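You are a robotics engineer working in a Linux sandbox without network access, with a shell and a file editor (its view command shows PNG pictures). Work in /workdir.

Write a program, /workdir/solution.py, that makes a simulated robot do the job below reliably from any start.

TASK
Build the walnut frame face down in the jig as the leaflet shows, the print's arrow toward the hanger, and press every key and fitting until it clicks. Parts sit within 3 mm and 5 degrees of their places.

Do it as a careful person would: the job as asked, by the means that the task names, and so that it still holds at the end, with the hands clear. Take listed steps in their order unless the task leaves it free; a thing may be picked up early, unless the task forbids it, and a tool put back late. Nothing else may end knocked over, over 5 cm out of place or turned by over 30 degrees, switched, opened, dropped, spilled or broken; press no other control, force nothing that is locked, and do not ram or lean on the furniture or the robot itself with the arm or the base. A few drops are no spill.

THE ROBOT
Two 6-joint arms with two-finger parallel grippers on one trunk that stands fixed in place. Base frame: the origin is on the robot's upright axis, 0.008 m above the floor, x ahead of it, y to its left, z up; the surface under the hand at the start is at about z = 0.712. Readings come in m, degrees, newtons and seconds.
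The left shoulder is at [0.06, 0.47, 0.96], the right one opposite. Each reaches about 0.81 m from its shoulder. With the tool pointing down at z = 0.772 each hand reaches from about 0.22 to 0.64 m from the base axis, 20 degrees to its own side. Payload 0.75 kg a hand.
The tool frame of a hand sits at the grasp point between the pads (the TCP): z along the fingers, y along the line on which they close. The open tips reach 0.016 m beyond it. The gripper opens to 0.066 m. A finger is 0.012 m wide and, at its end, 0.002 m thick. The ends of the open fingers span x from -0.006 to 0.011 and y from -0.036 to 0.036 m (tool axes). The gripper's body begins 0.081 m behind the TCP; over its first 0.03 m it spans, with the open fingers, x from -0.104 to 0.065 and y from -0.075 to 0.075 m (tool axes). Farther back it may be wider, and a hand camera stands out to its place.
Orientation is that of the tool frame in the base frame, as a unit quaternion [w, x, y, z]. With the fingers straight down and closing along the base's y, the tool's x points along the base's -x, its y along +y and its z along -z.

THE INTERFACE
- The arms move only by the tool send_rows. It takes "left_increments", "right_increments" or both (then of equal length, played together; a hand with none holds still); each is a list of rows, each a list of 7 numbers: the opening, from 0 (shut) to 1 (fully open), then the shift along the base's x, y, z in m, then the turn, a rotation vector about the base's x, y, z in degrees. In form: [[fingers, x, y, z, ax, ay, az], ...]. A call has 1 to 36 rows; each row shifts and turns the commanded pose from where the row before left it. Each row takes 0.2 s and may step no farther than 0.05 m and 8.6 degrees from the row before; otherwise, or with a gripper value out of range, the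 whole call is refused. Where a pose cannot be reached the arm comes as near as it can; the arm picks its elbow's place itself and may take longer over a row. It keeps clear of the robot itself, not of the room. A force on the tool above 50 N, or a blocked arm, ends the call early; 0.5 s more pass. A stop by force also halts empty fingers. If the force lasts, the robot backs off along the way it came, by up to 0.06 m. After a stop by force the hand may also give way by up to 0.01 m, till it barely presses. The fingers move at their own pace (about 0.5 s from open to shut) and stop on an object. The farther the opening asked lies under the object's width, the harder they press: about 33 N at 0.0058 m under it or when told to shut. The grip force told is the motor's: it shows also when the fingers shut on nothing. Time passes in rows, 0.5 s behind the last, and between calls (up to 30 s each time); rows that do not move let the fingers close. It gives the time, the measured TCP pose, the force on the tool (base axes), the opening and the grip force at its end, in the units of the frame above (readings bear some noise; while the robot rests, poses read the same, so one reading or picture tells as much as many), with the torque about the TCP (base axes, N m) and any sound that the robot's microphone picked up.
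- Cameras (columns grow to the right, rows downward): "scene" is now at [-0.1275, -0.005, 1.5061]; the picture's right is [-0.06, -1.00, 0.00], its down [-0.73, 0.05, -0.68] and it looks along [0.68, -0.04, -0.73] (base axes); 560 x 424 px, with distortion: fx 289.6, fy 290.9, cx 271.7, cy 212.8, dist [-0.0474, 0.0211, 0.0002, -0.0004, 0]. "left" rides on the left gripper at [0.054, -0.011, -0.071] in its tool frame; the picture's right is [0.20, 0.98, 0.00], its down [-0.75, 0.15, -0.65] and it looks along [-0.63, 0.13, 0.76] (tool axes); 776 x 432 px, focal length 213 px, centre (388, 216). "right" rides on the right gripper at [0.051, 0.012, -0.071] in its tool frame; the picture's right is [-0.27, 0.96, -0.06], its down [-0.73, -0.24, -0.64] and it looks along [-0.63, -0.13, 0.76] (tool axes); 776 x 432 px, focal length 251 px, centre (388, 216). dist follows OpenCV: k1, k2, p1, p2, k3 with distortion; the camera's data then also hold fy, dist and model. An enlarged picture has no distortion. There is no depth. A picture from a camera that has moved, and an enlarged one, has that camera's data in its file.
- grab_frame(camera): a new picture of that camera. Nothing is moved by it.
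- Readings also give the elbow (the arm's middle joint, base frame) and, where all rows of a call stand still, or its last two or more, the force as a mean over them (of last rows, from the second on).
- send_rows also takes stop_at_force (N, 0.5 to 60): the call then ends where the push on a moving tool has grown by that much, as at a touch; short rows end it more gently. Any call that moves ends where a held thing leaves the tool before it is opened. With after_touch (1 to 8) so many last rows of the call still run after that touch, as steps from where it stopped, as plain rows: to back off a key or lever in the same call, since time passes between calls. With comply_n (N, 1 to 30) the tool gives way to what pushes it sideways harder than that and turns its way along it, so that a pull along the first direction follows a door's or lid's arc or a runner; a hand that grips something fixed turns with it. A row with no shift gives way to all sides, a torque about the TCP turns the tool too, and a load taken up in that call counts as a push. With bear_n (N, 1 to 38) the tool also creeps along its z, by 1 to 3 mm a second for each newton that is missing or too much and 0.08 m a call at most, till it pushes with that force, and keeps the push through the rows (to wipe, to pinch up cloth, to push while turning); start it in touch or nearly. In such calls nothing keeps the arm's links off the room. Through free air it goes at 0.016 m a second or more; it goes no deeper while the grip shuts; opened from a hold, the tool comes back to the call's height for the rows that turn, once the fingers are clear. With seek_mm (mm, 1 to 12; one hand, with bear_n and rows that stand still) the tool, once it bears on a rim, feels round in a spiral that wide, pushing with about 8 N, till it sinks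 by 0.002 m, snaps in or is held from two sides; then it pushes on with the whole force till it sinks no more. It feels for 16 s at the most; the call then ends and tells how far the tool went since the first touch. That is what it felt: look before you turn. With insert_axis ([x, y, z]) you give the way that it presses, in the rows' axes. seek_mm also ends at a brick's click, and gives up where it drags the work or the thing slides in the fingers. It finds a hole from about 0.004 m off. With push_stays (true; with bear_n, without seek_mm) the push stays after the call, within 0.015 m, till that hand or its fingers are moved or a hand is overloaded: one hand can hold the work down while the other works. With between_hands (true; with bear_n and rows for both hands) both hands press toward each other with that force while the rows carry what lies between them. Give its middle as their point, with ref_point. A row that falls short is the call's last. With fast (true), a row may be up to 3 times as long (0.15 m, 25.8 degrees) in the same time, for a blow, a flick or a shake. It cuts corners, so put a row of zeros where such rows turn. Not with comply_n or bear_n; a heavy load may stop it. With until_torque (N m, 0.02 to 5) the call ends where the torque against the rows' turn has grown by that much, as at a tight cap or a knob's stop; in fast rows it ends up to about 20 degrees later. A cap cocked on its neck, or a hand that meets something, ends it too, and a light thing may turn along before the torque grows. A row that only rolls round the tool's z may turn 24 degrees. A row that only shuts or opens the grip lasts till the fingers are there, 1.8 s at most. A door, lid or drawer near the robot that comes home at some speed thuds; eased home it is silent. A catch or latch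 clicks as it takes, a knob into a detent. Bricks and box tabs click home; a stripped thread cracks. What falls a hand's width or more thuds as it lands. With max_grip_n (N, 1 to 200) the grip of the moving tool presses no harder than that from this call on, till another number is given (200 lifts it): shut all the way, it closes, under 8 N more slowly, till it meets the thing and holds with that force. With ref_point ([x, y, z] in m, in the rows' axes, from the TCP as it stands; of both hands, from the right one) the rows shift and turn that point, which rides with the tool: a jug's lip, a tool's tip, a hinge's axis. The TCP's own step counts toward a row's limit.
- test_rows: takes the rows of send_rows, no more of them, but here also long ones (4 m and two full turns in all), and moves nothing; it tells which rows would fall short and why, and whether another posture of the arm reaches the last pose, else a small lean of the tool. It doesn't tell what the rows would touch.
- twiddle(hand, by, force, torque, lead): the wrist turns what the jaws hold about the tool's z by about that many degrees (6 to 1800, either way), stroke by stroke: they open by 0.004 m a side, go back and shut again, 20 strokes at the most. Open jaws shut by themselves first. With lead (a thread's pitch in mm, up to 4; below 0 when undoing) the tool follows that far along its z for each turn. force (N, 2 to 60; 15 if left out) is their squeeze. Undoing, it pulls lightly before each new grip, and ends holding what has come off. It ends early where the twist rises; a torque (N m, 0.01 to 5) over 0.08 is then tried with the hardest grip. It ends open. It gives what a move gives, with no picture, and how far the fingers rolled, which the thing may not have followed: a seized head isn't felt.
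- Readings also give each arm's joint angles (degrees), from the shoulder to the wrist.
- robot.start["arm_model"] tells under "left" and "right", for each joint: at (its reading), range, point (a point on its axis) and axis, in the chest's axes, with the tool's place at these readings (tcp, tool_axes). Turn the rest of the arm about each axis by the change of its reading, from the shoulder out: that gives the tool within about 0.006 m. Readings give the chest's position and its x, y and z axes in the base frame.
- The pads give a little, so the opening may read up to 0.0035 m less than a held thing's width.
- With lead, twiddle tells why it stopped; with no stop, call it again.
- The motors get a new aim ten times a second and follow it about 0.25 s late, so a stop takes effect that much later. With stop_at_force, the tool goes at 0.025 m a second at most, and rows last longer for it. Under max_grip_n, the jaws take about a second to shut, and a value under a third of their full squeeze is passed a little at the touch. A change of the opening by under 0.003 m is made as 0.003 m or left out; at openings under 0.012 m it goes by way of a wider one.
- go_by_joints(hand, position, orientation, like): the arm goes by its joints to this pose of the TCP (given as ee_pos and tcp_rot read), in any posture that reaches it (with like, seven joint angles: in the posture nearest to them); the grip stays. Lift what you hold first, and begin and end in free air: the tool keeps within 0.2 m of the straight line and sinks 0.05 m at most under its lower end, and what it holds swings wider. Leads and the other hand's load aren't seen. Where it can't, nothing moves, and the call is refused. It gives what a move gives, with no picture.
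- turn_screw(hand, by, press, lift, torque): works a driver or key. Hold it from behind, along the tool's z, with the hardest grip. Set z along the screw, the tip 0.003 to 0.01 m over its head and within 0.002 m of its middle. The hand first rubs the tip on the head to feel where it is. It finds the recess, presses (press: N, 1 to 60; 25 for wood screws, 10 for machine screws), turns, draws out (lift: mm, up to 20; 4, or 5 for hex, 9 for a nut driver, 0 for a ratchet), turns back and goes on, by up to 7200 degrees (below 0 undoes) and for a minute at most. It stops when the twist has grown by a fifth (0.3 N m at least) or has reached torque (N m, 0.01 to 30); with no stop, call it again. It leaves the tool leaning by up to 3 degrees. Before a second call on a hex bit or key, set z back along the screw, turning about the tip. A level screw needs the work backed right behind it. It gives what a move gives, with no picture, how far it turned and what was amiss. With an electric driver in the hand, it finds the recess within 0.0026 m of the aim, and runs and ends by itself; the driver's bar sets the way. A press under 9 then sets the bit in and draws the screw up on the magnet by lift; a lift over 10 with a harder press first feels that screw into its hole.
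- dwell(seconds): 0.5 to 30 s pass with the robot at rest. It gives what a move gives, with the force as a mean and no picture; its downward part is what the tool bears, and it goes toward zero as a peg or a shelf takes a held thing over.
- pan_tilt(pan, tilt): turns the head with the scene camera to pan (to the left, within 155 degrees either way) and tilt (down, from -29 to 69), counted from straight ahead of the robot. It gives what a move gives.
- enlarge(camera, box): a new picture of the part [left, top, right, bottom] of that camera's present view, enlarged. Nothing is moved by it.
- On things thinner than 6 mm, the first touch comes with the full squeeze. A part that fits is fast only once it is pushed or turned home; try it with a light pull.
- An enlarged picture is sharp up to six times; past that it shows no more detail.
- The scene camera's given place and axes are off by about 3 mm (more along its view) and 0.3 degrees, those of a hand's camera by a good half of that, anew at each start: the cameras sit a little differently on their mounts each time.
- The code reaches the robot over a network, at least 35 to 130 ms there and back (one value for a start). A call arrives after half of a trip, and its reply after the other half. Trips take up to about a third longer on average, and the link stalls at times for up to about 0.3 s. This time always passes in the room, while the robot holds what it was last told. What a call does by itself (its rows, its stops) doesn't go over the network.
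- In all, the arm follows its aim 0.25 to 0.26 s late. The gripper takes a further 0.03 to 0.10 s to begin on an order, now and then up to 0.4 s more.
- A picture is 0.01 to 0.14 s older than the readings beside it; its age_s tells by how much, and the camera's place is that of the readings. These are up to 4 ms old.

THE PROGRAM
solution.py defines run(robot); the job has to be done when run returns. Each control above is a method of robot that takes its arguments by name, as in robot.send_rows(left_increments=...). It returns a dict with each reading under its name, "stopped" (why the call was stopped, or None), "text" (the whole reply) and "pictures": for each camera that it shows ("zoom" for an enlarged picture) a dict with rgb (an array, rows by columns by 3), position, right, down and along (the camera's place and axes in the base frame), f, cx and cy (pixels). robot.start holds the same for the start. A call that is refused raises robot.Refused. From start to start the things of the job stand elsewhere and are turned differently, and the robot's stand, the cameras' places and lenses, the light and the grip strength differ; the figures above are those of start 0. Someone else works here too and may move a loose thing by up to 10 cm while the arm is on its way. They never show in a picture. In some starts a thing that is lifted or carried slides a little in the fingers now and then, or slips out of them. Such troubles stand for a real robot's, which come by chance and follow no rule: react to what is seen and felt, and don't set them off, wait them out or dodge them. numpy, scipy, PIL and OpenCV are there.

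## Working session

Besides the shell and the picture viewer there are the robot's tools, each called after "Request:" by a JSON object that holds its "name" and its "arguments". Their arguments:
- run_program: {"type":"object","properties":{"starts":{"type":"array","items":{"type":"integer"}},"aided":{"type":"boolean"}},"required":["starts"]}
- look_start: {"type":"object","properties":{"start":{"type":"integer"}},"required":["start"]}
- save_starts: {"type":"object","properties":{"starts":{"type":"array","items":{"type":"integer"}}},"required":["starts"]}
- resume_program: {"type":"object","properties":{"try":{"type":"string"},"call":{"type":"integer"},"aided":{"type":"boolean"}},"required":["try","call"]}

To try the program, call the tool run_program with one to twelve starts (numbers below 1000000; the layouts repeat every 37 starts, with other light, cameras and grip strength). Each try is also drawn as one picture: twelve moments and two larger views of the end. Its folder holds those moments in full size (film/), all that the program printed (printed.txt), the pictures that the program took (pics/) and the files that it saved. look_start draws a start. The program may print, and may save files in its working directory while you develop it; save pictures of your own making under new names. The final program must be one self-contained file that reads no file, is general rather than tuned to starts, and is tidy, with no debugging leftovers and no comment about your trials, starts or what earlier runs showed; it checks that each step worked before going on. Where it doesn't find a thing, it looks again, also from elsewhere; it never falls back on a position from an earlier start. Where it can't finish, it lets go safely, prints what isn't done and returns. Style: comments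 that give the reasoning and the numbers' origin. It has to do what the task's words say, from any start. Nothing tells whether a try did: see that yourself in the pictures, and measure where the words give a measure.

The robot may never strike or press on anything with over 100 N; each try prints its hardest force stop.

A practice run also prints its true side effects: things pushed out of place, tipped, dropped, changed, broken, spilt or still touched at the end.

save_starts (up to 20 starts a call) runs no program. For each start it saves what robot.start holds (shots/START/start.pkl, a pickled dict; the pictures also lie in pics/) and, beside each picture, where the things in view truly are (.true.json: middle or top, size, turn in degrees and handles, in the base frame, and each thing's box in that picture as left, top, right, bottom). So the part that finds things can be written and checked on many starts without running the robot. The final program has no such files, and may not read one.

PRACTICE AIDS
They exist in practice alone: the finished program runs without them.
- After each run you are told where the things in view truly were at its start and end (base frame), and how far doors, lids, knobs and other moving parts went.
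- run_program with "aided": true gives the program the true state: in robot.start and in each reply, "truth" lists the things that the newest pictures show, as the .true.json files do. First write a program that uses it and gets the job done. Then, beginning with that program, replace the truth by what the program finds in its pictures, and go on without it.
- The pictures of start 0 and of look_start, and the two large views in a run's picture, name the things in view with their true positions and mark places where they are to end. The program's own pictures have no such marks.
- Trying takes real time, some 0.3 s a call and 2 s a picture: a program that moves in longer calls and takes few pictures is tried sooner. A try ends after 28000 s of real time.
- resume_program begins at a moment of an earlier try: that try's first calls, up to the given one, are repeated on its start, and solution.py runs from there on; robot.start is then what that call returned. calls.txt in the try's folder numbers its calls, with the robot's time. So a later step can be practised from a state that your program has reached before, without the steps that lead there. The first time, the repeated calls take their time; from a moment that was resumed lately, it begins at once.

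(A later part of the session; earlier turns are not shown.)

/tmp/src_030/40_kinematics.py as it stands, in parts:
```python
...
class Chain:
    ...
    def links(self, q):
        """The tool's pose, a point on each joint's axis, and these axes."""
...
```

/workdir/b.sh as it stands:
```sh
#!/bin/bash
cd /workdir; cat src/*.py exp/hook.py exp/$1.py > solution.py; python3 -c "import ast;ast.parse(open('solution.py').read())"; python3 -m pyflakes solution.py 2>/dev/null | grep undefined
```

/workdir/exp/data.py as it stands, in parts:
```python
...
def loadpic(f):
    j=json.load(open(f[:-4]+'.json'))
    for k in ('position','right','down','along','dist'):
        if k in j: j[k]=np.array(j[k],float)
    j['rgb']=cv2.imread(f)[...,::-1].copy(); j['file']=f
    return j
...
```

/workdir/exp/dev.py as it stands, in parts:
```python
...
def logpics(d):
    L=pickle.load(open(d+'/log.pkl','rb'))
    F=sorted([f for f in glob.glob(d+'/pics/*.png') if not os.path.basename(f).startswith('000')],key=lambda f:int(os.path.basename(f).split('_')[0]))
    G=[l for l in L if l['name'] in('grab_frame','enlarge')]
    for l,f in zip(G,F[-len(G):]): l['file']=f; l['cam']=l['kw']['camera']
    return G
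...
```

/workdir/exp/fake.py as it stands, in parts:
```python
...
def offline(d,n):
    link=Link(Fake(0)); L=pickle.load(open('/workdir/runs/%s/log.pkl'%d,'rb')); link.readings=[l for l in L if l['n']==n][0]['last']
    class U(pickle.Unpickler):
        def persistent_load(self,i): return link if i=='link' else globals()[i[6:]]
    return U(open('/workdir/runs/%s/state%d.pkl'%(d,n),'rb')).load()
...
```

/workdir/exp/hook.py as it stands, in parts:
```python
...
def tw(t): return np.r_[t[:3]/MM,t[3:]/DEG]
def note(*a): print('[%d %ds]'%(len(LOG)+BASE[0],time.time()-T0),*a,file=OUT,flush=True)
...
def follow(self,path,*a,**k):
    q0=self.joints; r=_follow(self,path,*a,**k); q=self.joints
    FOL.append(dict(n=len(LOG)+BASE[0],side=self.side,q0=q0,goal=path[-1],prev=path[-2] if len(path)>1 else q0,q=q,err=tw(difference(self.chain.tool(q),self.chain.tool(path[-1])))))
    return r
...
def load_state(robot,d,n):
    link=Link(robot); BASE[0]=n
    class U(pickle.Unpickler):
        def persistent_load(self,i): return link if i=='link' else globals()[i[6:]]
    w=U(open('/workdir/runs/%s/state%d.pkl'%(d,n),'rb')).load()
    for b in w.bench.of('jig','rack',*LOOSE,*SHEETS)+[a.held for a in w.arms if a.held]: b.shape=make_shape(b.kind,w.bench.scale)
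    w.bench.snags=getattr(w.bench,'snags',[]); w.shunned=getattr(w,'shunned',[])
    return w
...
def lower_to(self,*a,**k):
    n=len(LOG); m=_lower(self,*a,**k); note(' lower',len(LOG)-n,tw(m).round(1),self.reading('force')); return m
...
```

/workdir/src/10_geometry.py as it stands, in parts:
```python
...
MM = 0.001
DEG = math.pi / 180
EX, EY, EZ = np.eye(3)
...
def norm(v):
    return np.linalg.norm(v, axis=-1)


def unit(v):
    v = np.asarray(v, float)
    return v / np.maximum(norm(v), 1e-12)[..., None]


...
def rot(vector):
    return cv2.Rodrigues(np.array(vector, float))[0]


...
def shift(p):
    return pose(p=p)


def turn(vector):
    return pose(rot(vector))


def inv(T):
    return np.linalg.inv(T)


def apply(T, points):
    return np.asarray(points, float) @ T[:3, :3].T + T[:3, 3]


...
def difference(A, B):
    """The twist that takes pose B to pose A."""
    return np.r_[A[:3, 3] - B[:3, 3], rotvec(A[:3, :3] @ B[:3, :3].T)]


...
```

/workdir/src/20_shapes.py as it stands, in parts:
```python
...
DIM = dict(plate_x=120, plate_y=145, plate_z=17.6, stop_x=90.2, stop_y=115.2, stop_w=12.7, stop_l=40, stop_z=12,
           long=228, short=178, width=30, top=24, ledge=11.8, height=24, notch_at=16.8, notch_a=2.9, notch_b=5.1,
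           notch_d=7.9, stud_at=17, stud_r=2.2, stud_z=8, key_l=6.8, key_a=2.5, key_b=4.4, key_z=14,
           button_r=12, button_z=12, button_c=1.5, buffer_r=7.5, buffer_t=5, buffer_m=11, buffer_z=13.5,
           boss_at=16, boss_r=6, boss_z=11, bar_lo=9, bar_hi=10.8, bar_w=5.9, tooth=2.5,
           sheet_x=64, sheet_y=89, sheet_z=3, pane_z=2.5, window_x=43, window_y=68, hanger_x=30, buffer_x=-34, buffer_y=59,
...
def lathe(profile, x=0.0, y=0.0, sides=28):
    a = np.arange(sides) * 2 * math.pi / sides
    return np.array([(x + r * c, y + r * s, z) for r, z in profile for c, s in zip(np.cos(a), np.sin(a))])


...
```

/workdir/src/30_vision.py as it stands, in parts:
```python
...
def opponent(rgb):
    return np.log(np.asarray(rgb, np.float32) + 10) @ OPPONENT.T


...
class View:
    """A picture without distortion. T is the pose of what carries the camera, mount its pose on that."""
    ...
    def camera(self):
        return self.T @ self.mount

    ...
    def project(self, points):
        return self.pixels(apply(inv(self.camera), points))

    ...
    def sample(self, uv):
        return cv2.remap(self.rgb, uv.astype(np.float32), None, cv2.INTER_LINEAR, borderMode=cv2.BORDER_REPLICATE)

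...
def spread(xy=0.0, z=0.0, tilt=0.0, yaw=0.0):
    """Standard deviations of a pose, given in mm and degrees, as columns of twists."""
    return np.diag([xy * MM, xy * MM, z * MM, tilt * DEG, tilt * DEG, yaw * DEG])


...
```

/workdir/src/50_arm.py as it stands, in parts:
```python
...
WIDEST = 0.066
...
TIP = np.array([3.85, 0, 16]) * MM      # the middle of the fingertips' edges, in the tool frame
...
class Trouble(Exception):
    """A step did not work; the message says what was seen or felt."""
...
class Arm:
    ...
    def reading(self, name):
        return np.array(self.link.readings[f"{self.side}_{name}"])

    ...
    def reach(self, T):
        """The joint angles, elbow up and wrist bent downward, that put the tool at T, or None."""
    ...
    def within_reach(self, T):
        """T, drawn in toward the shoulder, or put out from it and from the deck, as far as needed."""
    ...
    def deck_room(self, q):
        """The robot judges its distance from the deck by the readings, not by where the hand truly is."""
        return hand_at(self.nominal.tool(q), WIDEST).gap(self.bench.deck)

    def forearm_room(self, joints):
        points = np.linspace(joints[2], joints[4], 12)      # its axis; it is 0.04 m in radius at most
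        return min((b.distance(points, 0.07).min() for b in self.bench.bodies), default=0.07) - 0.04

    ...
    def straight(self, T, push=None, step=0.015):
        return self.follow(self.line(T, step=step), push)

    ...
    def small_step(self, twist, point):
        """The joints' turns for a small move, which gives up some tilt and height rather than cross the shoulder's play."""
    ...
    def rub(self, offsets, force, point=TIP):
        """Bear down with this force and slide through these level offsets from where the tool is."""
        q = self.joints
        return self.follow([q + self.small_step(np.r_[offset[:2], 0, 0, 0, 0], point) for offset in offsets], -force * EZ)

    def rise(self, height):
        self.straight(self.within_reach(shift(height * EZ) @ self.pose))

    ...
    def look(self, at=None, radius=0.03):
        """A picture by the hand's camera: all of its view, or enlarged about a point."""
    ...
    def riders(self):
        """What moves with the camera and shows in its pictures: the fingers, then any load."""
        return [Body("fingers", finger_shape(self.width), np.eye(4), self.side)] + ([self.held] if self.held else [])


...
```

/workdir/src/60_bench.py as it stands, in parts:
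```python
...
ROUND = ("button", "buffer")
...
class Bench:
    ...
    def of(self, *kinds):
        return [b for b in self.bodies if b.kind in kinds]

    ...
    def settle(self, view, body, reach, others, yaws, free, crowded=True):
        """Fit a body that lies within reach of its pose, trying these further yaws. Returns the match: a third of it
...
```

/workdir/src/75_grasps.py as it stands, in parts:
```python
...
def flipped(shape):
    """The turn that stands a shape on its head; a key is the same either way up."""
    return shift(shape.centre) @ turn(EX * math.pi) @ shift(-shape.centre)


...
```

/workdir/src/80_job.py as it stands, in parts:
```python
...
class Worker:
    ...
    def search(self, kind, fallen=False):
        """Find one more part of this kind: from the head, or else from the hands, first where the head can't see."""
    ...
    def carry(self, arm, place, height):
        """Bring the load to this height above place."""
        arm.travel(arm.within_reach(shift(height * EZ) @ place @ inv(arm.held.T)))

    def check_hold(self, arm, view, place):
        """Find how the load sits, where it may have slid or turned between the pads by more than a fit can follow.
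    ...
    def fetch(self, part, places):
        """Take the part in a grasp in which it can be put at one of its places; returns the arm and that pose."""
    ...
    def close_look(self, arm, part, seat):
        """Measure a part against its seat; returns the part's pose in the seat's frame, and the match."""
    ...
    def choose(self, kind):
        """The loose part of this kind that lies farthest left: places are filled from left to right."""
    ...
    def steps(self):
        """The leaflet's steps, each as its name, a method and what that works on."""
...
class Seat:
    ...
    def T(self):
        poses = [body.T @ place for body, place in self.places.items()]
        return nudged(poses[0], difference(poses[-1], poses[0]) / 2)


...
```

```bash
cd /workdir && cat > exp/e19.py <<'EOF'
def go(robot):
    """rub dynamics"""
    w=load_state(robot,'036_start51',558); B=w.bench
    seat=[t for n,m,t in itertools.islice(w.steps(),23)][22]
    part,started=w.choose(seat.kind),shift(EZ*(seat.depth-3*MM))
    arm,place=w.fetch(part,[(0,seat.T@started)]); started=inv(seat.T)@place
    w.carry(arm,shift(-0.012*EX+0.02*EY)@place,0.02); w.close_look(arm,part,seat)
    w.carry(arm,place,0.015); w.check_hold(arm, arm.look(apply(arm.pose, TIP), part.shape.radius + 0.02), place); w.close_look(arm,part,seat)
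    point=part.T[:3,3]
    for force in (3,1,0):
        goal=shift(7*MM*EX)@seat.T@started@inv(part.T)
        arm.straight(shift(10*MM*EZ)@goal); arm.lower_to(shift(6*MM*EZ)@goal,point,MM); arm.straight(goal,-0.5*EZ,0.003)
        q=arm.joints; here=arm.pose; note('F',force,'contact',tw(-arm.miss(goal,point)),arm.reading('force'))
        for k in list(range(7))+[None]:
            off=rot(EZ*k*60*DEG)@EX*3*MM if k is not None else 0*EX
            arm.follow([q+arm.small_step(np.r_[off[:2],0,0,0,0],point)],-force*EZ)
            note('F   ',(off[:2]/MM).round(1),(-arm.miss(here,point)[:3]/MM).round(1),arm.reading('force'))
        arm.rise(0.008)
    # search strategies
    for name in 'AB':
      for k in range(5):
        off=rot(EZ*k*72*DEG)@EX*3.5*MM; goal=shift(off)@seat.T@started@inv(part.T)
        arm.straight(shift(10*MM*EZ)@goal); arm.lower_to(shift(6*MM*EZ)@goal,point,MM); arm.straight(goal,-0.5*EZ,0.003)
        zs=[-arm.miss(goal,point)[2]/MM]
        for swing in (1.5,2.5,3.5,4.5,5.5,6.5):
            miss=arm.miss(goal,point)[:3]; n=6 if name=='A' else 14
            ring=[rot(EZ*j*360/n*DEG)@unit(miss*(1,1,0))*swing*MM for j in range(n+1)]
            arm.rub([miss+o for o in ring]+[miss],3 if name=='A' else 1.5,point); zs.append(-arm.miss(goal,point)[2]/MM)
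            if zs[-1]<-1: break
        note('F',name,(off[:2]/MM).round(1),np.round(zs,1),'at',((off-arm.miss(goal,point)[:3])[:2]/MM).round(1),arm.reading('force'))
        arm.rise(0.012); w.close_look(arm,part,seat); point=part.T[:3,3]
EOF
./b.sh e19
```

```text
(no output)
```

Request:
{"name": "resume_program", "arguments": {"try": "036_start51", "call": 558}}

```text
start 51: the program ran to its end; ended at 1377 s after 172 calls; force stops 0; side effects: mitre knob3 is still touched; picture: runs/037_start51/film.png
truly, at the start (base frame, m): long moulding middle [0.539, 0.213, 0.74], turned 3.0 degrees; short moulding middle [0.468, 0.354, 0.74], turned -11.0 degrees; long moulding middle [0.519, 0.283, 0.74], turned 9.0 degrees; short moulding middle [0.519, 0.407, 0.74], turned -18.0 degrees; acrylic pane middle [0.481, -0.289, 0.796], turned -93.0 degrees; window mount middle [0.522, -0.291, 0.796], turned -93.0 degrees; red pickup print middle [0.562, -0.293, 0.796], turned -93.0 degrees; studded backing board middle [0.6, -0.295, 0.797], turned -93.0 degrees; dovetail key middle [0.3, -0.149, 0.731], turned 114.0 degrees; retaining button middle [0.311, -0.394, 0.73], turned -104.0 degrees; dovetail key middle [0.408, -0.151, 0.731], turned 100.0 degrees; retaining button middle [0.411, -0.4, 0.73], turned -139.0 degrees; dovetail key middle [0.505, -0.407, 0.731], turned 140.0 degrees; retaining button middle [0.36, 0.26, 0.73], turned -31.0 degrees; dovetail key middle [0.328, -0.32, 0.731], turned 17.0 degrees; retaining button middle [0.346, -0.259, 0.73], turned 158.0 degrees
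truly, at the end (base frame, m): long moulding middle [0.422, 0.013, 0.758], turned -93.0 degrees; short moulding middle [0.502, 0.11, 0.758], turned 178.0 degrees; long moulding middle [0.572, 0.007, 0.758], turned 87.0 degrees; short moulding middle [0.492, -0.09, 0.758], turned -3.0 degrees; acrylic pane middle [0.497, 0.01, 0.755], turned -92.0 degrees; window mount middle [0.498, 0.009, 0.758], turned -93.0 degrees; red pickup print middle [0.497, 0.009, 0.761], turned 87.0 degrees; studded backing board middle [0.497, 0.01, 0.767], turned -93.0 degrees; dovetail key middle [0.424, 0.117, 0.759], turned -3.0 degrees; retaining button middle [0.311, -0.394, 0.73], turned -104.0 degrees; dovetail key middle [0.58, 0.11, 0.759], turned 86.0 degrees; retaining button middle [0.411, -0.4, 0.73], turned -139.0 degrees; dovetail key middle [0.57, -0.097, 0.759], turned 177.0 degrees; retaining button middle [0.502, 0.108, 0.772], turned 151.0 degrees; dovetail key middle [0.414, -0.09, 0.759], turned -91.0 degrees; retaining button middle [0.423, 0.012, 0.782], turned 4.0 degrees
```

```bash
cd /workdir && grep -E "\] F|take|hold" runs/037_start51/out.txt | cut -c1-150; ls runs/037_start51 | grep ^s0 | head -8 | tr '\n' ' '
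```

```text
[558 851s] take button right (0, -27, 0, 5) [ 350. -259.  726.]
[570 871s]   hold 0.86 0 [ 0.03 -0.01 -0.09  0.5   0.1   0.11]
[576 877s] F 3 contact [ 1.57  0.77  3.61  0.14 -0.38  0.07] [1.6 2.  4.5]
[577 878s] F    [3. 0.] [ 0.7  0.6 -0.1] [-3.  -2.1  6.4]
[578 879s] F    [1.5 2.6] [2.5 1.7 0. ] [-0.3  0.1  5.7]
[579 882s] F    [-1.5  2.6] [0.1 2.7 0. ] [ 3.9  3.2 -1. ]
[580 884s] F    [-3.  0.] [-2.1  0.3  0.1] [-2.4 -3.8  5.6]
[581 887s] F    [-1.5 -2.6] [-2.5 -0.5 -0. ] [3.2 4.1 0.5]
[582 889s] F    [ 1.5 -2.6] [ 1.2 -2.1  0.1] [3.1 5.6 0.2]
[583 890s] F    [ 3. -0.] [ 3.7 -0.7  0.5] [ 3.5  5.3 -0.5]
[584 891s] F    [0. 0.] [0.4 0.3 0. ] [ 2.1  1.2 -1.7]
[590 897s] F 1 contact [ 0.72  1.44  3.51  0.18 -0.4   0.45] [-0.6  0.6  6.1]
[591 899s] F    [3. 0.] [3.  0.8 0.1] [0.3 2.4 3.6]
[592 901s] F    [1.5 2.6] [2.8 1.4 0.3] [ 3.6  5.3 -1.2]
[593 904s] F    [-1.5  2.6] [1.7 1.1 0.1] [ 0.2 -4.4  5.3]
[594 906s] F    [-3.  0.] [-1.1 -0.5  0.2] [-1.7 -5.   4.4]
[595 908s] F    [-1.5 -2.6] [-1.3 -1.5  0.1] [-2.8 -3.5  3.3]
[596 911s] F    [ 1.5 -2.6] [ 1.2 -1.7  0.2] [ 3.3  8.3 -1.6]
[597 913s] F    [ 3. -0.] [2.  0.  0.2] [-2.7 -3.9  4.2]
[598 916s] F    [0. 0.] [ 1.2 -0.4  0.2] [-3.2 -6.1  4. ]
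[602 922s] F 0 contact [ 0.79  1.54  3.48  0.28 -0.25  0.37] [-4.3 -6.4  3.7]
[603 924s] F    [3. 0.] [3.9 1.3 0. ] [1.4 4.1 7.1]
[604 926s] F    [1.5 2.6] [2.3 2.2 0.2] [ 5.2  7.7 -2. ]
[605 927s] F    [-1.5  2.6] [0.1 3.6 0.5] [ 3.9  5.3 -2.8]
[606 930s] F    [-3.  0.] [-2.5 -0.6 -0. ] [-0.7 -2.4 -3.4]
[607 932s] F    [-1.5 -2.6] [-0.2 -2.5  0.5] [-2.1 -1.4  1.6]
[608 933s] F    [ 1.5 -2.6] [ 1.7 -2.1  0.3] [-4.  -3.7  2.1]
[609 934s] F    [ 3. -0.] [ 3.4 -0.3  0.6] [-0.2  0.3  2.2]
[610 936s] F    [0. 0.] [ 2.  -1.3 -0.1] [-1.5 -2.8  4.1]
[621 966s] F A [3.5 0. ] [ 3.7  3.4  3.4  3.5  3.5 -1.4] at [ 1.1 -0.9] [1.2 2.1 1.9]
[633 1007s] F A [1.1 3.3] [3.7 3.7 3.6 3.8 3.8 3.6 3.7] at [1.3 3.8] [-1.1 -3.9  6.3]
[646 1054s] F A [-2.8  2.1] [4.9 5.  4.9 4.7 4.7 4.9 4.7] at [-3.2  3. ] [-0.4  0.2  9.9]
[655 1069s] F A [-2.8 -2.1] [ 0.7 -2.4] at [-1.5 -2.5] [3.  3.6 2. ]
[664 1093s] F A [ 1.1 -3.3] [ 5.2  3.8 -0.4 -1.5] at [ 0.7 -1.8] [0.7 4.1 6.6]
[676 1188s] F B [3.5 0. ] [ 4.6  4.4  4.4  4.3  1.6 -2.1] at [2.6 0.1] [-4.5 -4.7  8.2]
[690 1276s] F B [1.1 3.3] [ 4.   4.   3.9  3.6  3.1 -0.9 -1.5] at [3.4 1.5] [-4.7 -6.1  3.8]
[701 1345s] F B [-2.8  2.1] [ 2.9  2.8  2.6  2.3  1.7 -2.4] at [-0.1 -0.3] [2.5 2.1 1.4]
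[715 1430s] F B [-2.8 -2.1] [ 3.9  3.8  3.9  3.9  1.8  0.7 -1.1] at [-1.9 -2.1] [2.9 3.1 2.4]
[727 1496s] F B [ 1.1 -3.3] [ 4.4  4.   2.1  0.1 -1.9] at [ 0.1 -2. ] [1.2 3.3 2.4]
s0562_001.jpg s0568_002.jpg s0568_003.jpg s0572_004.jpg s0572_005.jpg s0624_006.jpg s0624_007.jpg s0636_008.jpg 
```

```bash
cd /workdir; sed -n 22,36p src/20_shapes.py; sed -n 72,97p src/20_shapes.py; grep -n "class Shape" -A48 src/10_geometry.py; grep -n "def standout" -A32 src/30_vision.py
```

```text
def box(x, y, z):
    return np.array(list(itertools.product(x, y, z)), float)


def prism(outline, z0, z1):
    return np.array([(x, y, z) for z in (z0, z1) for x, y in outline], float)


def lathe(profile, x=0.0, y=0.0, sides=28):
    a = np.arange(sides) * 2 * math.pi / sides
    return np.array([(x + r * c, y + r * s, z) for r, z in profile for c, s in zip(np.cos(a), np.sin(a))])



def key_pieces():
    D = DIM
    l, a, b = D["key_l"], D["key_a"], D["key_b"]
    return [(prism([(0, -a), (s * l, -b), (s * l, b), (0, a)], 0, D["key_z"]), "brass") for s in (1, -1)]


def button_pieces():
    """A disc with a rounded top edge."""
    r, z, c = DIM["button_r"], DIM["button_z"], DIM["button_c"]
    return [(lathe([(r, 0)] + [(r - c + c * math.cos(a), z - c + c * math.sin(a)) for a in np.radians([0, 45, 90])]), "black")]


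def hanger_pieces():
    """Two bosses on the x axis and a bar between them, with its teeth toward -y."""
    D = DIM
    w = D["bar_w"]
    pieces = [(lathe([(D["boss_r"], 0), (D["boss_r"], D["boss_z"])], s * D["boss_at"]), "brass") for s in (1, -1)]
    pieces.append((box((-D["boss_at"], D["boss_at"]), (D["tooth"] - w, w), (D["bar_lo"], D["bar_hi"])), "brass"))
    pieces.append((box((-D["boss_at"], D["boss_at"]), (-w, D["tooth"] - w), (D["bar_lo"], D["bar_hi"])), "unknown"))
    return pieces


def sheet_pieces(kind):
    """Origin in the middle of the face that will lie down; x toward the edge that will be the top."""
    D = DIM
119:class Shape:
120-    """Convex pieces, with points (and directions) sampled along their edges."""
121-
122-    def __init__(self, solids, spacing, grain=4 * MM):
123-        self.solids = solids
124-        points, directions = [], []
125-        for a, b in np.concatenate([s.edges for s in solids]):
126-            n = max(1, int(norm(b - a) / spacing + 0.37))
127-            points.append(a + np.outer((np.arange(n) + 0.5) / n, b - a))
128-            directions.append(np.tile(unit(b - a), (n, 1)))
129-        self.points, self.directions = np.concatenate(points), np.concatenate(directions)
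130-        self.corners = np.concatenate([s.points for s in solids])
131-        self.low, self.high = self.corners.min(0), self.corners.max(0)
132-        self.centre = (self.low + self.high) / 2
133-        self.radius = norm(self.corners - self.centre).max()
134-        both = np.r_[self.corners, self.points]
135-        self.probes = both[np.unique(np.round(both / grain), axis=0, return_index=True)[1]]
136-
137-
138-class Body:
139-    """A shape at a pose: in the base frame, or in the tool frame of the hand that has it."""
140-
141-    def __init__(self, kind, shape, T, hand=None):
142-        self.kind, self.shape, self.T, self.hand = kind, shape, T, hand
143-
144-    @property
145-    def middle(self):
146-        return apply(self.T, self.shape.centre)
147-
148-    def distance(self, points, limit=0.03):
149-        local = apply(inv(self.T), points)
150-        out = np.full(len(local), limit)
151-        near = np.flatnonzero(((local > self.shape.low - limit) & (local < self.shape.high + limit)).all(1))
152-        if len(near):
153-            out[near] = np.minimum(limit, np.min([s.distance(local[near]) for s in self.shape.solids], 0))
154-        return out
155-
156-    def gap(self, other, limit=0.03):
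157-        """The room between two bodies, up to limit."""
158-        if norm(self.middle - other.middle) > self.shape.radius + other.shape.radius + limit:
159-            return limit
160-        return min(a.distance(apply(b.T, b.shape.probes), limit).min() for a, b in ((self, other), (other, self)))
161-
162-    def at(self, T):
163-        return Body(self.kind, self.shape, T)
239:def standout(view, body, bodies, reach=0.0):
240-    """How well the colours part a body's outline from a band of 1 to 4 mm around it (0 to 1), at the best pixel shift
241-    up to reach (m). Returns that shift and the score."""
242-    X = apply(view.outer(body) @ body.T, body.shape.centre)
243-    cell, half = body.shape.radius / 18, body.shape.radius + 5 * MM + reach
244-    steps = np.arange(-half, half, cell) * view.f / X[2]
245-    uv = view.pixels(X) + np.dstack(np.meshgrid(steps, steps))
246-    own = view.cast([body], uv.reshape(-1, 2))[0].reshape(uv.shape[:2])
247-    rest = view.cast([b for b in bodies if b is not body and b.kind != "pane"], uv.reshape(-1, 2))
248-    depth, material = rest[0].reshape(own.shape), rest[1].reshape(own.shape)
249-    away = cv2.distanceTransform((own == 9).astype(np.uint8), cv2.DIST_L2, 3) * cell
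250-    # Where something known has the same colour, the picture says nothing about this body.
251-    telling = view.inside(uv) & (material != body.shape.solids[0].material)
252-    inside = telling & (own < depth)
253-    band = telling & (away > MM) & (away < 4 * MM + cell) & ~np.isin(material, (FINGER, UNKNOWN))
254-    if min(inside.sum(), 2 * band.sum()) < 0.3 * (own < 9).sum():
255-        return np.zeros(2), 0.0
256-    # Fisher's direction, so that shading and shadows, which vary within each side, count for little.
257-    looks = cv2.blur(opponent(view.sample(uv)), (3, 3))
258-    scatter = np.cov(looks[inside].T) + np.cov(looks[band].T) + 0.015 ** 2 * np.eye(3)
259-    value = looks @ np.linalg.solve(scatter, looks[inside].mean(0) - looks[band].mean(0))
260-    template, r = np.float32(inside / inside.sum() - band / band.sum()), int(reach / cell)
261-    cuts = np.linspace(np.median(value[band]), np.quantile(value[inside], 0.7), 14)
262-    scores = np.max([cv2.matchTemplate(np.pad(np.float32(value > cut), r), template, cv2.TM_CCORR) for cut in cuts], 0)
263-    return (np.unravel_index(scores.argmax(), scores.shape)[::-1] - np.array(r)) * cell * view.f / X[2], float(scores.max())
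264-
265-
266-def aim_camera(view, bodies, used, reach, rolls=(0,), scales=(1,)):
267-    """A coarse search for the camera's own error: all shifts, at some rolls and distances."""
268-    T0, best = view.T, (-1, view.T)
269-    eye, focus = view.camera[:3, 3], np.mean([b.middle for b in used], 0)
270-    for roll, scale in itertools.product(rolls, scales):
271-        view.T = shift(focus + (eye - focus) * scale) @ turn(unit(focus - eye) * roll * DEG) @ shift(-eye) @ T0
```

```bash
cd /workdir && cat exp/f48.py; sed -n 52,78p exp/hook.py | cut -c1-260; grep -n "^def slide" -A16 src/30_vision.py; grep -n "def support" -A8 src/30_vision.py;  grep -n "^def fit" -A45 src/30_vision.py
```

```text
"""replay the first spot of each step"""
from fake import *
import re,collections
from multiprocessing import Pool
def one(r):
    G=logpics('/workdir/runs/'+r); out=[]; n=None
    for line in open('/workdir/runs/%s/out.txt'%r):
        m=re.search(r'state saved (\d+)',line)
        if m: n=int(m[1])
        m=re.search(r'^\[(\d+).*take (\w+) (\w+).*\[(.*)\]',line)
        if m and n==int(m[1]):
            w=offline(r,n); B=w.bench; p=np.array(m[4].split(),float)*MM
            for b in B.of('button'): b.shape=make_shape('button',B.scale)
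            part=min(B.of(m[2]),key=lambda b:norm(b.middle-p)); l=next(l for l in G if l['n']>n); n=None
            w.link.readings=l['last']; a=getattr(w,l['cam']); a.trim=np.eye(4); v=View(loadpic(l['file']),a.pose,a.mount,a.side)
            s=B.settle(v,part,8*MM,a.riders(),(0,20,-20) if part.kind=='key' else (0,),spread(4,0,0,8))
            out.append((part.kind,int(100*s),r[-7:],l['n']))
    return out
if __name__=='__main__':
    R=sum(Pool(2).map(one,[os.path.basename(d) for d in glob.glob('/workdir/runs/032*')]),[])
    for k in LOOSE: L=sorted(r[1:] for r in R if r[0]==k); print(k,L[:3],[l[0] for l in L[3:]])
_hold=Worker.hold_up
def hold_up(self,arm,view,things,*a,**k):
    V=view if isinstance(view,list) else [view]; th=things; things=[b[0] if isinstance(b,tuple) else b for b in th]; T={b:b.T.copy() for b in things}; t0=V[0].T.copy(); f=_hold(self,arm,view,th,*a,**k)
    note(' look',arm.side[0],tw(difference(V[0].T,t0)).round(1),'jig %.2f/%d'%f[self.bench.jig],*['| %s%s %.2f/%d %s'%(b.kind,'*'*(b.hand is not None),*f[b],tw(difference(b.T,T[b])).round(1)[slice(None) if b.hand else [0,1,5]]) for b in things if f[b][1]])
    for v in V: snap(v,self.bench.bodies+arm.riders(),list(f)+arm.riders()[:1])
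    return f
Worker.hold_up=hold_up
_lower=Arm.lower_to
def lower_to(self,*a,**k):
    n=len(LOG); m=_lower(self,*a,**k); note(' lower',len(LOG)-n,tw(m).round(1),self.reading('force')); return m
Arm.lower_to=lower_to
_take=Worker.take
def take(self,part,how):
    note('take',part.kind,how.arm.side,how.grasp.label,(part.middle*1e3).round()); r=_take(self,part,how); note(' width %.1f of %.1f'%(how.arm.width/MM,how.grasp.width/MM) if r else 'NOT THERE',how.arm.reading('finger_force')); return r
Worker.take=take
def truth(robot,w,names):
    out=[]
    for t in w.link.call('grab_frame',camera='scene').get('truth',[]):
        if any(n in t['name'] for n in names): out.append(t); note('  true',t['name'],t['centre'],t['yaw'],t['tilt'])
    return out
def extra(r): return [l for l in r['text'].splitlines() if not l.startswith(('left','right','chest','head','time_s'))]
_c2=Link.call
def call(self,name,**kw):
    r=_c2(self,name,**kw)
    if r.get('stopped') or r.get('heard'): note('  >>',r.get('stopped'),r.get('heard'))
    return r
Link.call=call
215:def slide(view, sets, reach, coarse=2):
216-    """The pixel shift, up to reach, at which these edge points match best, and that match (0 to 1)."""
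217-    if getattr(view, "coarse", None) != coarse:
218-        small = cv2.resize(view.rgb, None, fx=1 / coarse, fy=1 / coarse, interpolation=cv2.INTER_AREA)
219-        looks = cv2.GaussianBlur(opponent(small), (0, 0), 1.0)
220-        view.coarse = coarse
221-        view.slopes = np.dstack([cv2.Sobel(looks, -1, 1, 0), cv2.Sobel(looks, -1, 0, 1)]) * (3.2 / 8)
222-    uv, normal, step = (np.concatenate([getattr(e, a) for e in sets]) for a in ("uv", "normal", "step"))
223-    size = (step ** 2).sum(1)
224-    some = np.flatnonzero(size > 0.02)
225-    if len(some) < 8:
226-        return np.zeros(2), 0.0
227-    some = some[::len(some) // 120 + 1]
228-    r = int(reach / coarse) + 1
229-    padded = np.pad(view.slopes, ((r, r + 1), (r, r + 1), (0, 0)))
230-    score = np.zeros((2 * r + 1, 2 * r + 1), np.float32)
231-    for i in some:
144:    def support(self, within=1.2):
145-        """For each point, how surely the picture has an edge there."""
146-        return (self.merit * (np.abs(self.offset) < within + 0.25 * MM * self.view.f / self.X[:, 2:])).max(1)
147-
148-    def gradient(self):
149-        """Pixels along the normal for each metre that a point moves, in camera axes."""
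150-        X, n = self.X, self.normal
151-        return self.view.f / X[:, 2:] * np.c_[n, -(n * X[:, :2]).sum(1) / X[:, 2]]
152-
164:def fit(views, bodies, used, free, reaches=(12, 4)):
165-    """Move the free things until the used bodies' edges match the views.
166-
167-    free lists (things, spread): bodies or views that move together, and how far they may be off.
168-    Returns, for each used body, the share of its edge points found in the pictures and their number.
169-    """
170-    start = [[thing.T.copy() for thing in things] for things, _ in free]
171-    cuts = np.cumsum([0] + [s.shape[1] for _, s in free])
172-    z = np.zeros(cuts[-1])
173-    found = {body: [np.zeros(0)] for body in used}
174-    for reach in reaches:
175-        sets = [e for e in (Edges(v, b, bodies) for v in views for b in used) if len(e)]
176-        if not sets:
177-            break
178-        blocks = []
179-        for e in sets:
180-            e.measure(reach)
181-            J = np.zeros((len(e), len(z)))
182-            for k, (things, basis) in enumerate(free):
183-                rides = e.body.hand is not None and e.body.hand == e.view.hand
184-                sign = (e.body in things) - (e.view in things and not rides)
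185-                if sign:
186-                    J[:, cuts[k]:cuts[k + 1]] = sign * e.jacobian(e.view.outer(e.body), things[0].T) @ basis
187-            blocks.append(J)
188-        J = np.concatenate(blocks)
189-        offset, merit = np.concatenate([e.offset for e in sets]), np.concatenate([e.merit for e in sets])
190-        # An edge is good to a third of a pixel and the model to 0.15 mm. Neighbouring points share
191-        # these errors, so that a body counts for about 25 independent points at most.
192-        noise = np.concatenate([np.hypot(0.35, 0.15 * MM * e.view.f / e.X[:, 2]) for e in sets])
193-        share = np.concatenate([np.full(len(e), 1 / (3 + len(e) / 25)) for e in sets])
194-        z0 = z.copy()
195-        for width in np.geomspace(reach * 0.7, 0.7, 14):
196-            sigma = np.hypot(width, noise)[:, None]
197-            w = merit * np.exp(-0.5 * ((offset - (J @ (z - z0))[:, None]) / sigma) ** 2)
198-            total = w.sum(1)
199-            aim = (w * offset).sum(1) / (total + 1e-12) + J @ z0
200-            w = total / (total + 0.25) * share / (noise ** 2 + (0.2 * width) ** 2)
201-            z = np.linalg.solve((J.T * w) @ J + np.eye(len(z)), (J.T * w) @ aim)
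202-        fit.information = (J.T * w) @ J + np.eye(len(z))
203-        for k, (things, basis) in enumerate(free):
204-            move = nudged(start[k][0], basis @ z[cuts[k]:cuts[k + 1]]) @ inv(start[k][0])
205-            for thing, T in zip(things, start[k]):
206-                thing.T = move @ T
207-        found = {body: [np.zeros(0)] for body in used}
208-        for e, block in zip(sets, blocks):
209-            e.offset = e.offset - (block @ (z - z0))[:, None]
```

```bash
cd /workdir && ./rep <<'EOF'
@@@ 80
class Seat:
===
def bore_shows(view, part, height):
    """Whether a round part's face at this height has the bore: a step in colour at the stud's radius, and none farther out."""
    scale, ratios = part.shape.high[2] / DIM[part.kind + "_z"], []
    for x, y in itertools.product(np.arange(-1, 1.1, 0.5), repeat=2):
        rings = np.array([lathe([(DIM["stud_r"] + out, 0)], x, y) for out in (-0.3, 0.8, 1.9)]) * scale + height * EZ
        steps = np.median(norm(np.diff(cv2.blur(opponent(view.sample(view.project(apply(part.T, rings)))), (3, 1)), axis=0)), 1)
        ratios.append(steps[0] / (steps[1] + 0.005))
    note("  bore", part.kind, round(max(ratios), 2))
    return max(ratios) > 2.5


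class Seat:
EOF
cd exp && cat > f52.py <<'EOF'
"""bore test on replayed spots"""
from fake import *
import re,dev
from multiprocessing import Pool
def one(r):
    G=logpics('/workdir/runs/'+r); out=[]; n=None; L=[]
    dev.note=lambda *a:L.append(a[-1])
    for line in open('/workdir/runs/%s/out.txt'%r):
        m=re.search(r'state saved (\d+)',line)
        if m: n=int(m[1])
        m=re.search(r'^\[(\d+).*take (button|buffer) (\w+).*\[(.*)\]',line)
        if m:
            w=offline(r,n); B=w.bench; p=np.array(m[4].split(),float)*MM
            part=min([b for b in B.of(m[2]) if b not in w.mounted],key=lambda b:norm(b.middle-p)); l=next(l for l in G if l['n']>int(m[1])); part.T=shift(p-part.middle)@part.T
            if l['cam']=='scene': continue
            w.link.readings=l['last']; a=getattr(w,l['cam']); a.trim=np.eye(4); v=View(loadpic(l['file']),a.pose,a.mount,a.side)
            s=B.settle(v,part,8*MM,a.riders(),(0,),spread(4,0,0,8)); bore_shows(v,part,part.shape.high[2])
            out.append((part.kind,float(L[-1]),int(100*s),r[-7:],l['n']))
    return out
if __name__=='__main__':
    R=sum(Pool(2).map(one,[os.path.basename(d) for d in glob.glob('/workdir/runs/03[36]_*')]),[])
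    for k in ROUND: L=sorted(r[1:] for r in R if r[0]==k); print(k,[round(l[0],1) for l in L[:-8:4]],[(round(l[0],1),*l[1:]) for l in L[-8:]])
EOF
python3 f52.py
```

```text
button [0.8, 0.8, 0.9, 0.9, 1.0, 1.0, 1.0, 1.0, 1.1, 1.1, 1.1, 1.1, 1.1, 1.1, 1.1, 1.1, 1.2, 1.2, 1.3, 1.3, 1.3, 1.3] [(1.4, 94, 'start93', 597), (1.4, 41, 'start45', 723), (1.4, 87, 'start82', 679), (1.4, 97, 'start39', 670), (1.5, 85, 'tart117', 615), (1.5, 88, 'start96', 779), (1.6, 89, 'start76', 540), (1.6, 87, 'start96', 606)]
buffer [0.5, 0.6, 0.6, 0.6, 0.7, 0.7, 0.7, 0.8, 0.8, 0.8, 0.9, 0.9, 0.9, 1.0, 1.1] [(1.2, 94, 'start44', 710), (1.5, 39, 'start39', 902), (2.1, 86, 'start96', 873), (24.6, 77, 'start74', 875), (25.6, 80, 'start74', 823), (26.9, 77, 'start74', 772), (31.8, 80, 'start74', 925), (32.2, 79, 'start74', 1007)]
```

```bash
cd /workdir && grep -n "travel(" src/*.py | cut -c1-170 && ./rep <<'EOF'
@@@ 80
            part.T = part.T @ turn(EZ * math.pi)
        return True
===
            part.T = part.T @ turn(EZ * math.pi)
        # A round part has nearly the same outline either way up.
        facing = part.T[:3, 2] @ unit(view.camera[:3, 3] - part.middle)
        if part.kind in ROUND and abs(facing) > 0.4 and bore_shows(view, part, part.shape.high[2] * (facing > 0)) == (facing > 0):
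            part.T = part.T @ flipped(part.shape)
        return True
@@@ 80
        if part.kind in ROUND and abs(part.T[2, 2]) > 0.9:
            part.T[:3, :3] = how.place[:3, :3]
        if abs(difference(part.T, how.place)[5]) > 15 * DEG:
===
        if part.kind in ROUND and part.T[2, 2] * how.place[2, 2] > 0.8:
            part.T[:3, :3] = how.place[:3, :3]
        if norm(difference(part.T, how.place)[3:]) > 15 * DEG:
@@@ 80
    return max(ratios) > 2.5
===
    return max(ratios) > 3.5
@@@ 80
        # The height is measured to about 2 mm, so a part that seems barely in is rubbed round once more.
...
            raise Trouble(f"the {part.kind} did not go into its seat")
===
        arm.straight(seat.T @ started @ inv(part.T), -0.5 * EZ, 0.003)
        depths, swings = [seat.depth - self.close_look(arm, part, seat)[0][2, 3]], [1.5, 2.5, 3.5, 4.5, 5.5, 3]
        # It is rubbed round in widening rings, and in a narrow one where it has begun to sink. Its depth is measured
        # only to about 2 mm, so a part that seems barely in must have been seen to sink, or stay so through all rings.
        while swings and (len(depths) == 1 or depths[-1] < np.clip(min(depths) + 3 * MM, 2 * MM, 3.5 * MM)):
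            miss = arm.miss(seat.T @ started @ inv(part.T), part.T[:3, 3])[:3] * (1, 1, 0)
            sinking = depths[-1] > max(depths[:-1], default=math.inf) + MM
            middle, radius, force = (miss / 3, 1.5, 3.5) if sinking else (miss, swings.pop(0), 2)
            ring = [middle + rot(EZ * k * 30 * DEG) @ unit(miss) * radius * MM for k in range(13)]
            arm.rub(ring + [middle], force, part.T[:3, 3])
            depths.append(seat.depth - self.close_look(arm, part, seat)[0][2, 3])
        note("  DEPTHS", part.kind, np.round(np.array(depths) / MM, 1), arm.reading("force"))
        if depths[-1] < 2 * MM:
            raise Trouble(f"the {part.kind} did not go into its seat")
@@@ 80
                self.bench.snags += [arm.pose for arm in self.arms]
===
                self.bench.snags += [T for arm in self.arms for T in (arm.pose, arm.aim)]
@@@ 60
        self.snags = []     # where a hand stood when something went wrong
===
        self.snags = []     # where a hand stood, or was bound for, when something went wrong
@@@ 60
        return sum(8 * math.exp(
===
        return sum(5 * math.exp(
@@@ 50
        self.held = None

===
        self.held, self.aim = None, np.eye(4)

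@@@ 50
        """Go to T by a clear way. The fingers take up the new opening only once they have risen clear."""
        old, new = self.opening, self.opening if opening is None else min(opening, WIDEST)
===
        """Go by a clear way to T, or as near as is in reach. The fingers take up the new opening once they have risen clear."""
        self.aim, old, new = T, self.opening, self.opening if opening is None else min(opening, WIDEST)
@@@ 50
        self.follow(self.route(T))
===
        self.follow(self.route(self.reach(self.within_reach(T))))
@@@ 50
    def route(self, T):
        """Up, across and down to T, as low as leaves 2 cm of room on the way across."""
        here, goal = self.joints, self.reach(T)
        if goal is None:
            raise Trouble(f"a pose is out of the {self.side} arm's reach")
===
    def route(self, goal):
        """Up, across and down to these joint angles, as low as leaves 2 cm of room on the way across."""
        here = self.joints
@@@ 75
        if arm.forearm_room(arm.chain.links(q)[1]) < 5 * MM or arm.deck_room(q) < 3 * MM:
            return 0
===
        if arm.forearm_room(arm.chain.links(q)[1]) < 5 * MM or arm.deck_room(q) < 3 * MM:
            return 0
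        if q[4] < 25 * DEG and abs(q[3]) > 80 * DEG:        # bent slightly upward, the wrist would flip over as the hand rises
            return 0
EOF
sed -i -E 's/arm\.travel\(arm\.within_reach\((.*) @ (how\.T|T|rest|inv\(arm\.held\.T\))\)/arm.travel(\1 @ \2/' src/80_job.py; echo; grep -n "travel(\|route(" src/*.py | cut -c1-170; sed -i 's/    w.bench.snags=getattr(w.bench,.snags.,\[\]); /    w.left.aim=w.right.aim=np.eye(4); w.bench.snags=getattr(w.bench,"snags",[]); /' exp/hook.py; grep -n "route\|travel" exp/hook.py | cut -c1-100
```

```text
src/50_arm.py:230:    def travel(self, T, opening=None):
src/50_arm.py:288:            self.travel(T, None if self.held else WIDEST)
src/70_calibration.py:70:        arm.travel(T, opening)
src/80_job.py:132:            arm.travel(T, WIDEST)
src/80_job.py:148:        arm.travel(arm.within_reach(shift(EZ * (over + 0.022)) @ how.T), how.span + 0.012 + 2.5 * how.play)
src/80_job.py:187:        arm.travel(arm.within_reach(shift(height * EZ) @ place @ inv(arm.held.T)))
src/80_job.py:407:        arm.travel(arm.within_reach(shift(0.03 * EZ) @ T), 0)
src/80_job.py:417:        arm.travel(arm.within_reach(shift(0.018 * EZ) @ T), 0.03)
src/80_job.py:485:        arm.travel(arm.within_reach(shift(0.03 * EZ) @ how.T), 0.032)
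src/80_job.py:558:            self.right.travel(giving.T)
src/80_job.py:559:            self.left.travel(taking.T @ shift(-0.05 * EZ), 0.04)
src/80_job.py:586:        arm.travel(goal(short, 0, rim + 16))
src/80_job.py:626:            arm.travel(above, 0)
src/80_job.py:639:        arm.travel(arm.within_reach(shift(0.025 * EZ) @ T), 0)
src/80_job.py:761:                    arm.travel(arm.within_reach(shift(0.03 * EZ) @ rest))

src/50_arm.py:151:    def route(self, goal):
src/50_arm.py:228:    def travel(self, T, opening=None):
src/50_arm.py:234:        self.follow(self.route(self.reach(self.within_reach(T))))
src/50_arm.py:286:            self.travel(T, None if self.held else WIDEST)
src/70_calibration.py:70:        arm.travel(T, opening)
src/80_job.py:136:            arm.travel(T, WIDEST)
src/80_job.py:152:        arm.travel(shift(EZ * (over + 0.022)) @ how.T, how.span + 0.012 + 2.5 * how.play)
src/80_job.py:191:        arm.travel(shift(height * EZ) @ place @ inv(arm.held.T))
src/80_job.py:410:        arm.travel(shift(0.03 * EZ) @ T, 0)
src/80_job.py:420:        arm.travel(shift(0.018 * EZ) @ T, 0.03)
src/80_job.py:488:        arm.travel(shift(0.03 * EZ) @ how.T, 0.032)
src/80_job.py:561:            self.right.travel(giving.T)
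src/80_job.py:562:            self.left.travel(taking.T @ shift(-0.05 * EZ), 0.04)
src/80_job.py:589:        arm.travel(goal(short, 0, rim + 16))
src/80_job.py:629:            arm.travel(above, 0)
src/80_job.py:642:        arm.travel(shift(0.025 * EZ) @ T, 0)
src/80_job.py:764:                    arm.travel(shift(0.03 * EZ) @ rest)
```

```bash
cd /workdir && awk '/^\[(36[0-9]|3[7-9][0-9]|4[0-5][0-9]) /' runs/036_start82/out.txt | grep -v " look " | cut -c1-190 | head -60; grep -B3 -A1 ">>" runs/036_start76/out.txt | grep -E ">>|STEP" | cut -c1-60 | tr '\n' ';'
```

```text
[361 680s]   tries [0.99] 1.0 key
[361 680s]   HOME [0.52 0.8  1.19] 0.9720384790894327
[361 680s] state saved 361
[361 680s] STEP 12 laying the pane
[361 680s] plan ((-1, 0, 25), 0.0, 180) ((-1, 0, 25), 0.0, 120)
[367 691s]  lower 2 [ 0.6 -0.4  0.8 -0.1  0.  -0.5] [1.4 0.5 3.3]
[368 692s]   pinch 2.0 22.3
[369 694s]   >> stopped in row 8 (right hand): the held thing left the tool; the commanded pose is now the measured one None
[369 694s] TROUBLE the right arm was stopped: stopped in row 8 (right hand): the held thing left the tool; the commanded pose is now the measured one
[370 695s] LOST pane [ 542.32 -380.22  891.26]
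[372 696s]   true acrylic pane [0.546, -0.365, 0.799] -84.0 87
[383 707s] plan ((-1, 0, -25), 0.0, 180) ((-1, 0, -25), 0.0, 120)
[386 713s]  lower 1 [-0.4 -1.3 -1.   0.   0.2  0. ] [2.  0.8 2.4]
[387 714s]   pinch 2.2 21.9
[388 717s]   lifted [-0.1 -0.1 -4.6]
[391 726s]   watch (np.float64(0.9747899159663865), 119) [ 4.24  0.33  1.17 -0.03 -0.34  0.3 ]
[394 729s]  lower 3 [ 0.1  0.8  1.   0.3 -0.3  0.1] [-0.4 -1.9  0.7]
[395 732s]   edge [-1.1  -0.36  1.1   0.14  0.03  0.07] [-0.7 -3.7  1.1]
[396 733s]   watch (np.float64(0.9745762711864406), 118) [-0.59 -0.46  0.35  0.67  0.02  0.13]
[398 739s]   down [-0.92  0.65 -1.53  0.43  0.01 -0.17] [-4.  -6.5  1.7] 149.71154454606437
[403 752s]   pushed [ 2.14 -2.65 -1.5   0.12  0.03 -0.5 ] [-4.9 -6.4  2.6]
[405 756s] state saved 405
[405 756s] STEP 13 bedding the pane
[409 761s]   feel -48 -40 [ 0.12 -0.31 -0.73  0.43  0.08 -0.03] [-2.4 -1.8  7.6]
[415 775s]   feel 46 62 [-0.02  2.2  -0.84 -0.05  0.51 -0.21] [ 1.7 -1.   4.5]
[415 775s] state saved 415
[415 775s] STEP 14 laying the mount
[415 776s] plan ((-1, 0, 25), 0.5, 180) ((-1, 0, 25), 0.0, 120)
[420 786s]  lower 1 [ 0.6 -0.1  1.6  0.1  0.3  0.4] [1.6 0.1 2.6]
[421 788s]   pinch 2.2 21.9
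[422 790s]   lifted [-0.4  0.5 -4. ]
[425 800s]   watch (np.float64(0.6754385964912281), 228) [-0.39  0.   -0.69  0.16 -0.2  -0.01]
[427 802s]  lower 2 [ 0.7 -0.4  1.6  0.3 -0.1 -0.3] [-1.3 -3.4  0.6]
[428 806s]   edge [-1.28 -0.56 -0.08  0.01  0.17 -0.16] [-2.2 -4.4  3.1]
[429 806s]   watch (np.float64(0.8024193548387096), 248) [-0.17 -0.59  0.83  0.69  0.13  0.14]
[431 815s]   down [-1.   -1.64 -1.93  0.15  0.22 -0.55] [-4.8 -7.4  5.8] 149.786349927394
[436 832s]   >> stopped in row 22 (right hand): the force on the tool passed its limit at 58 N (the readings are from after the stop); the commanded pose is now the measured one None
[436 832s] TROUBLE the right arm was stopped: stopped in row 22 (right hand): the force on the tool passed its limit at 58 N (the readings are from after the stop); the commanded pose is now
[447 844s] state saved 447
[447 844s] STEP 15 bedding the mount
[448 846s]   seen 0.4592833876221498 [-1.89 -2.34  0.    0.    0.    0.49]
[452 857s]   pushed [ 0.62 -0.3  -0.28  0.24 -0.06 -0.07] [-4.3 -5.5  1.1]
[458 867s]   feel -50 20 [ 0.83  1.02  0.01  0.13 -0.15 -0.28] [-7.6 -8.3 11.9]
[238 470s]   >> None snap;[251 489s]   >> None snap;[264 507s]   >> None snap;[276 518s]   >> None snap;[349 689s]   >> None snap;[494 1041s]   >> None snap;[531 1096s]   >> None snap;[570 1152s]   >> None snap;[614 1219s]   >> None snap;[651 1277s]   >> None snap;[689 1344s]   >> None snap;[728 1416s]   >> None snap;
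```

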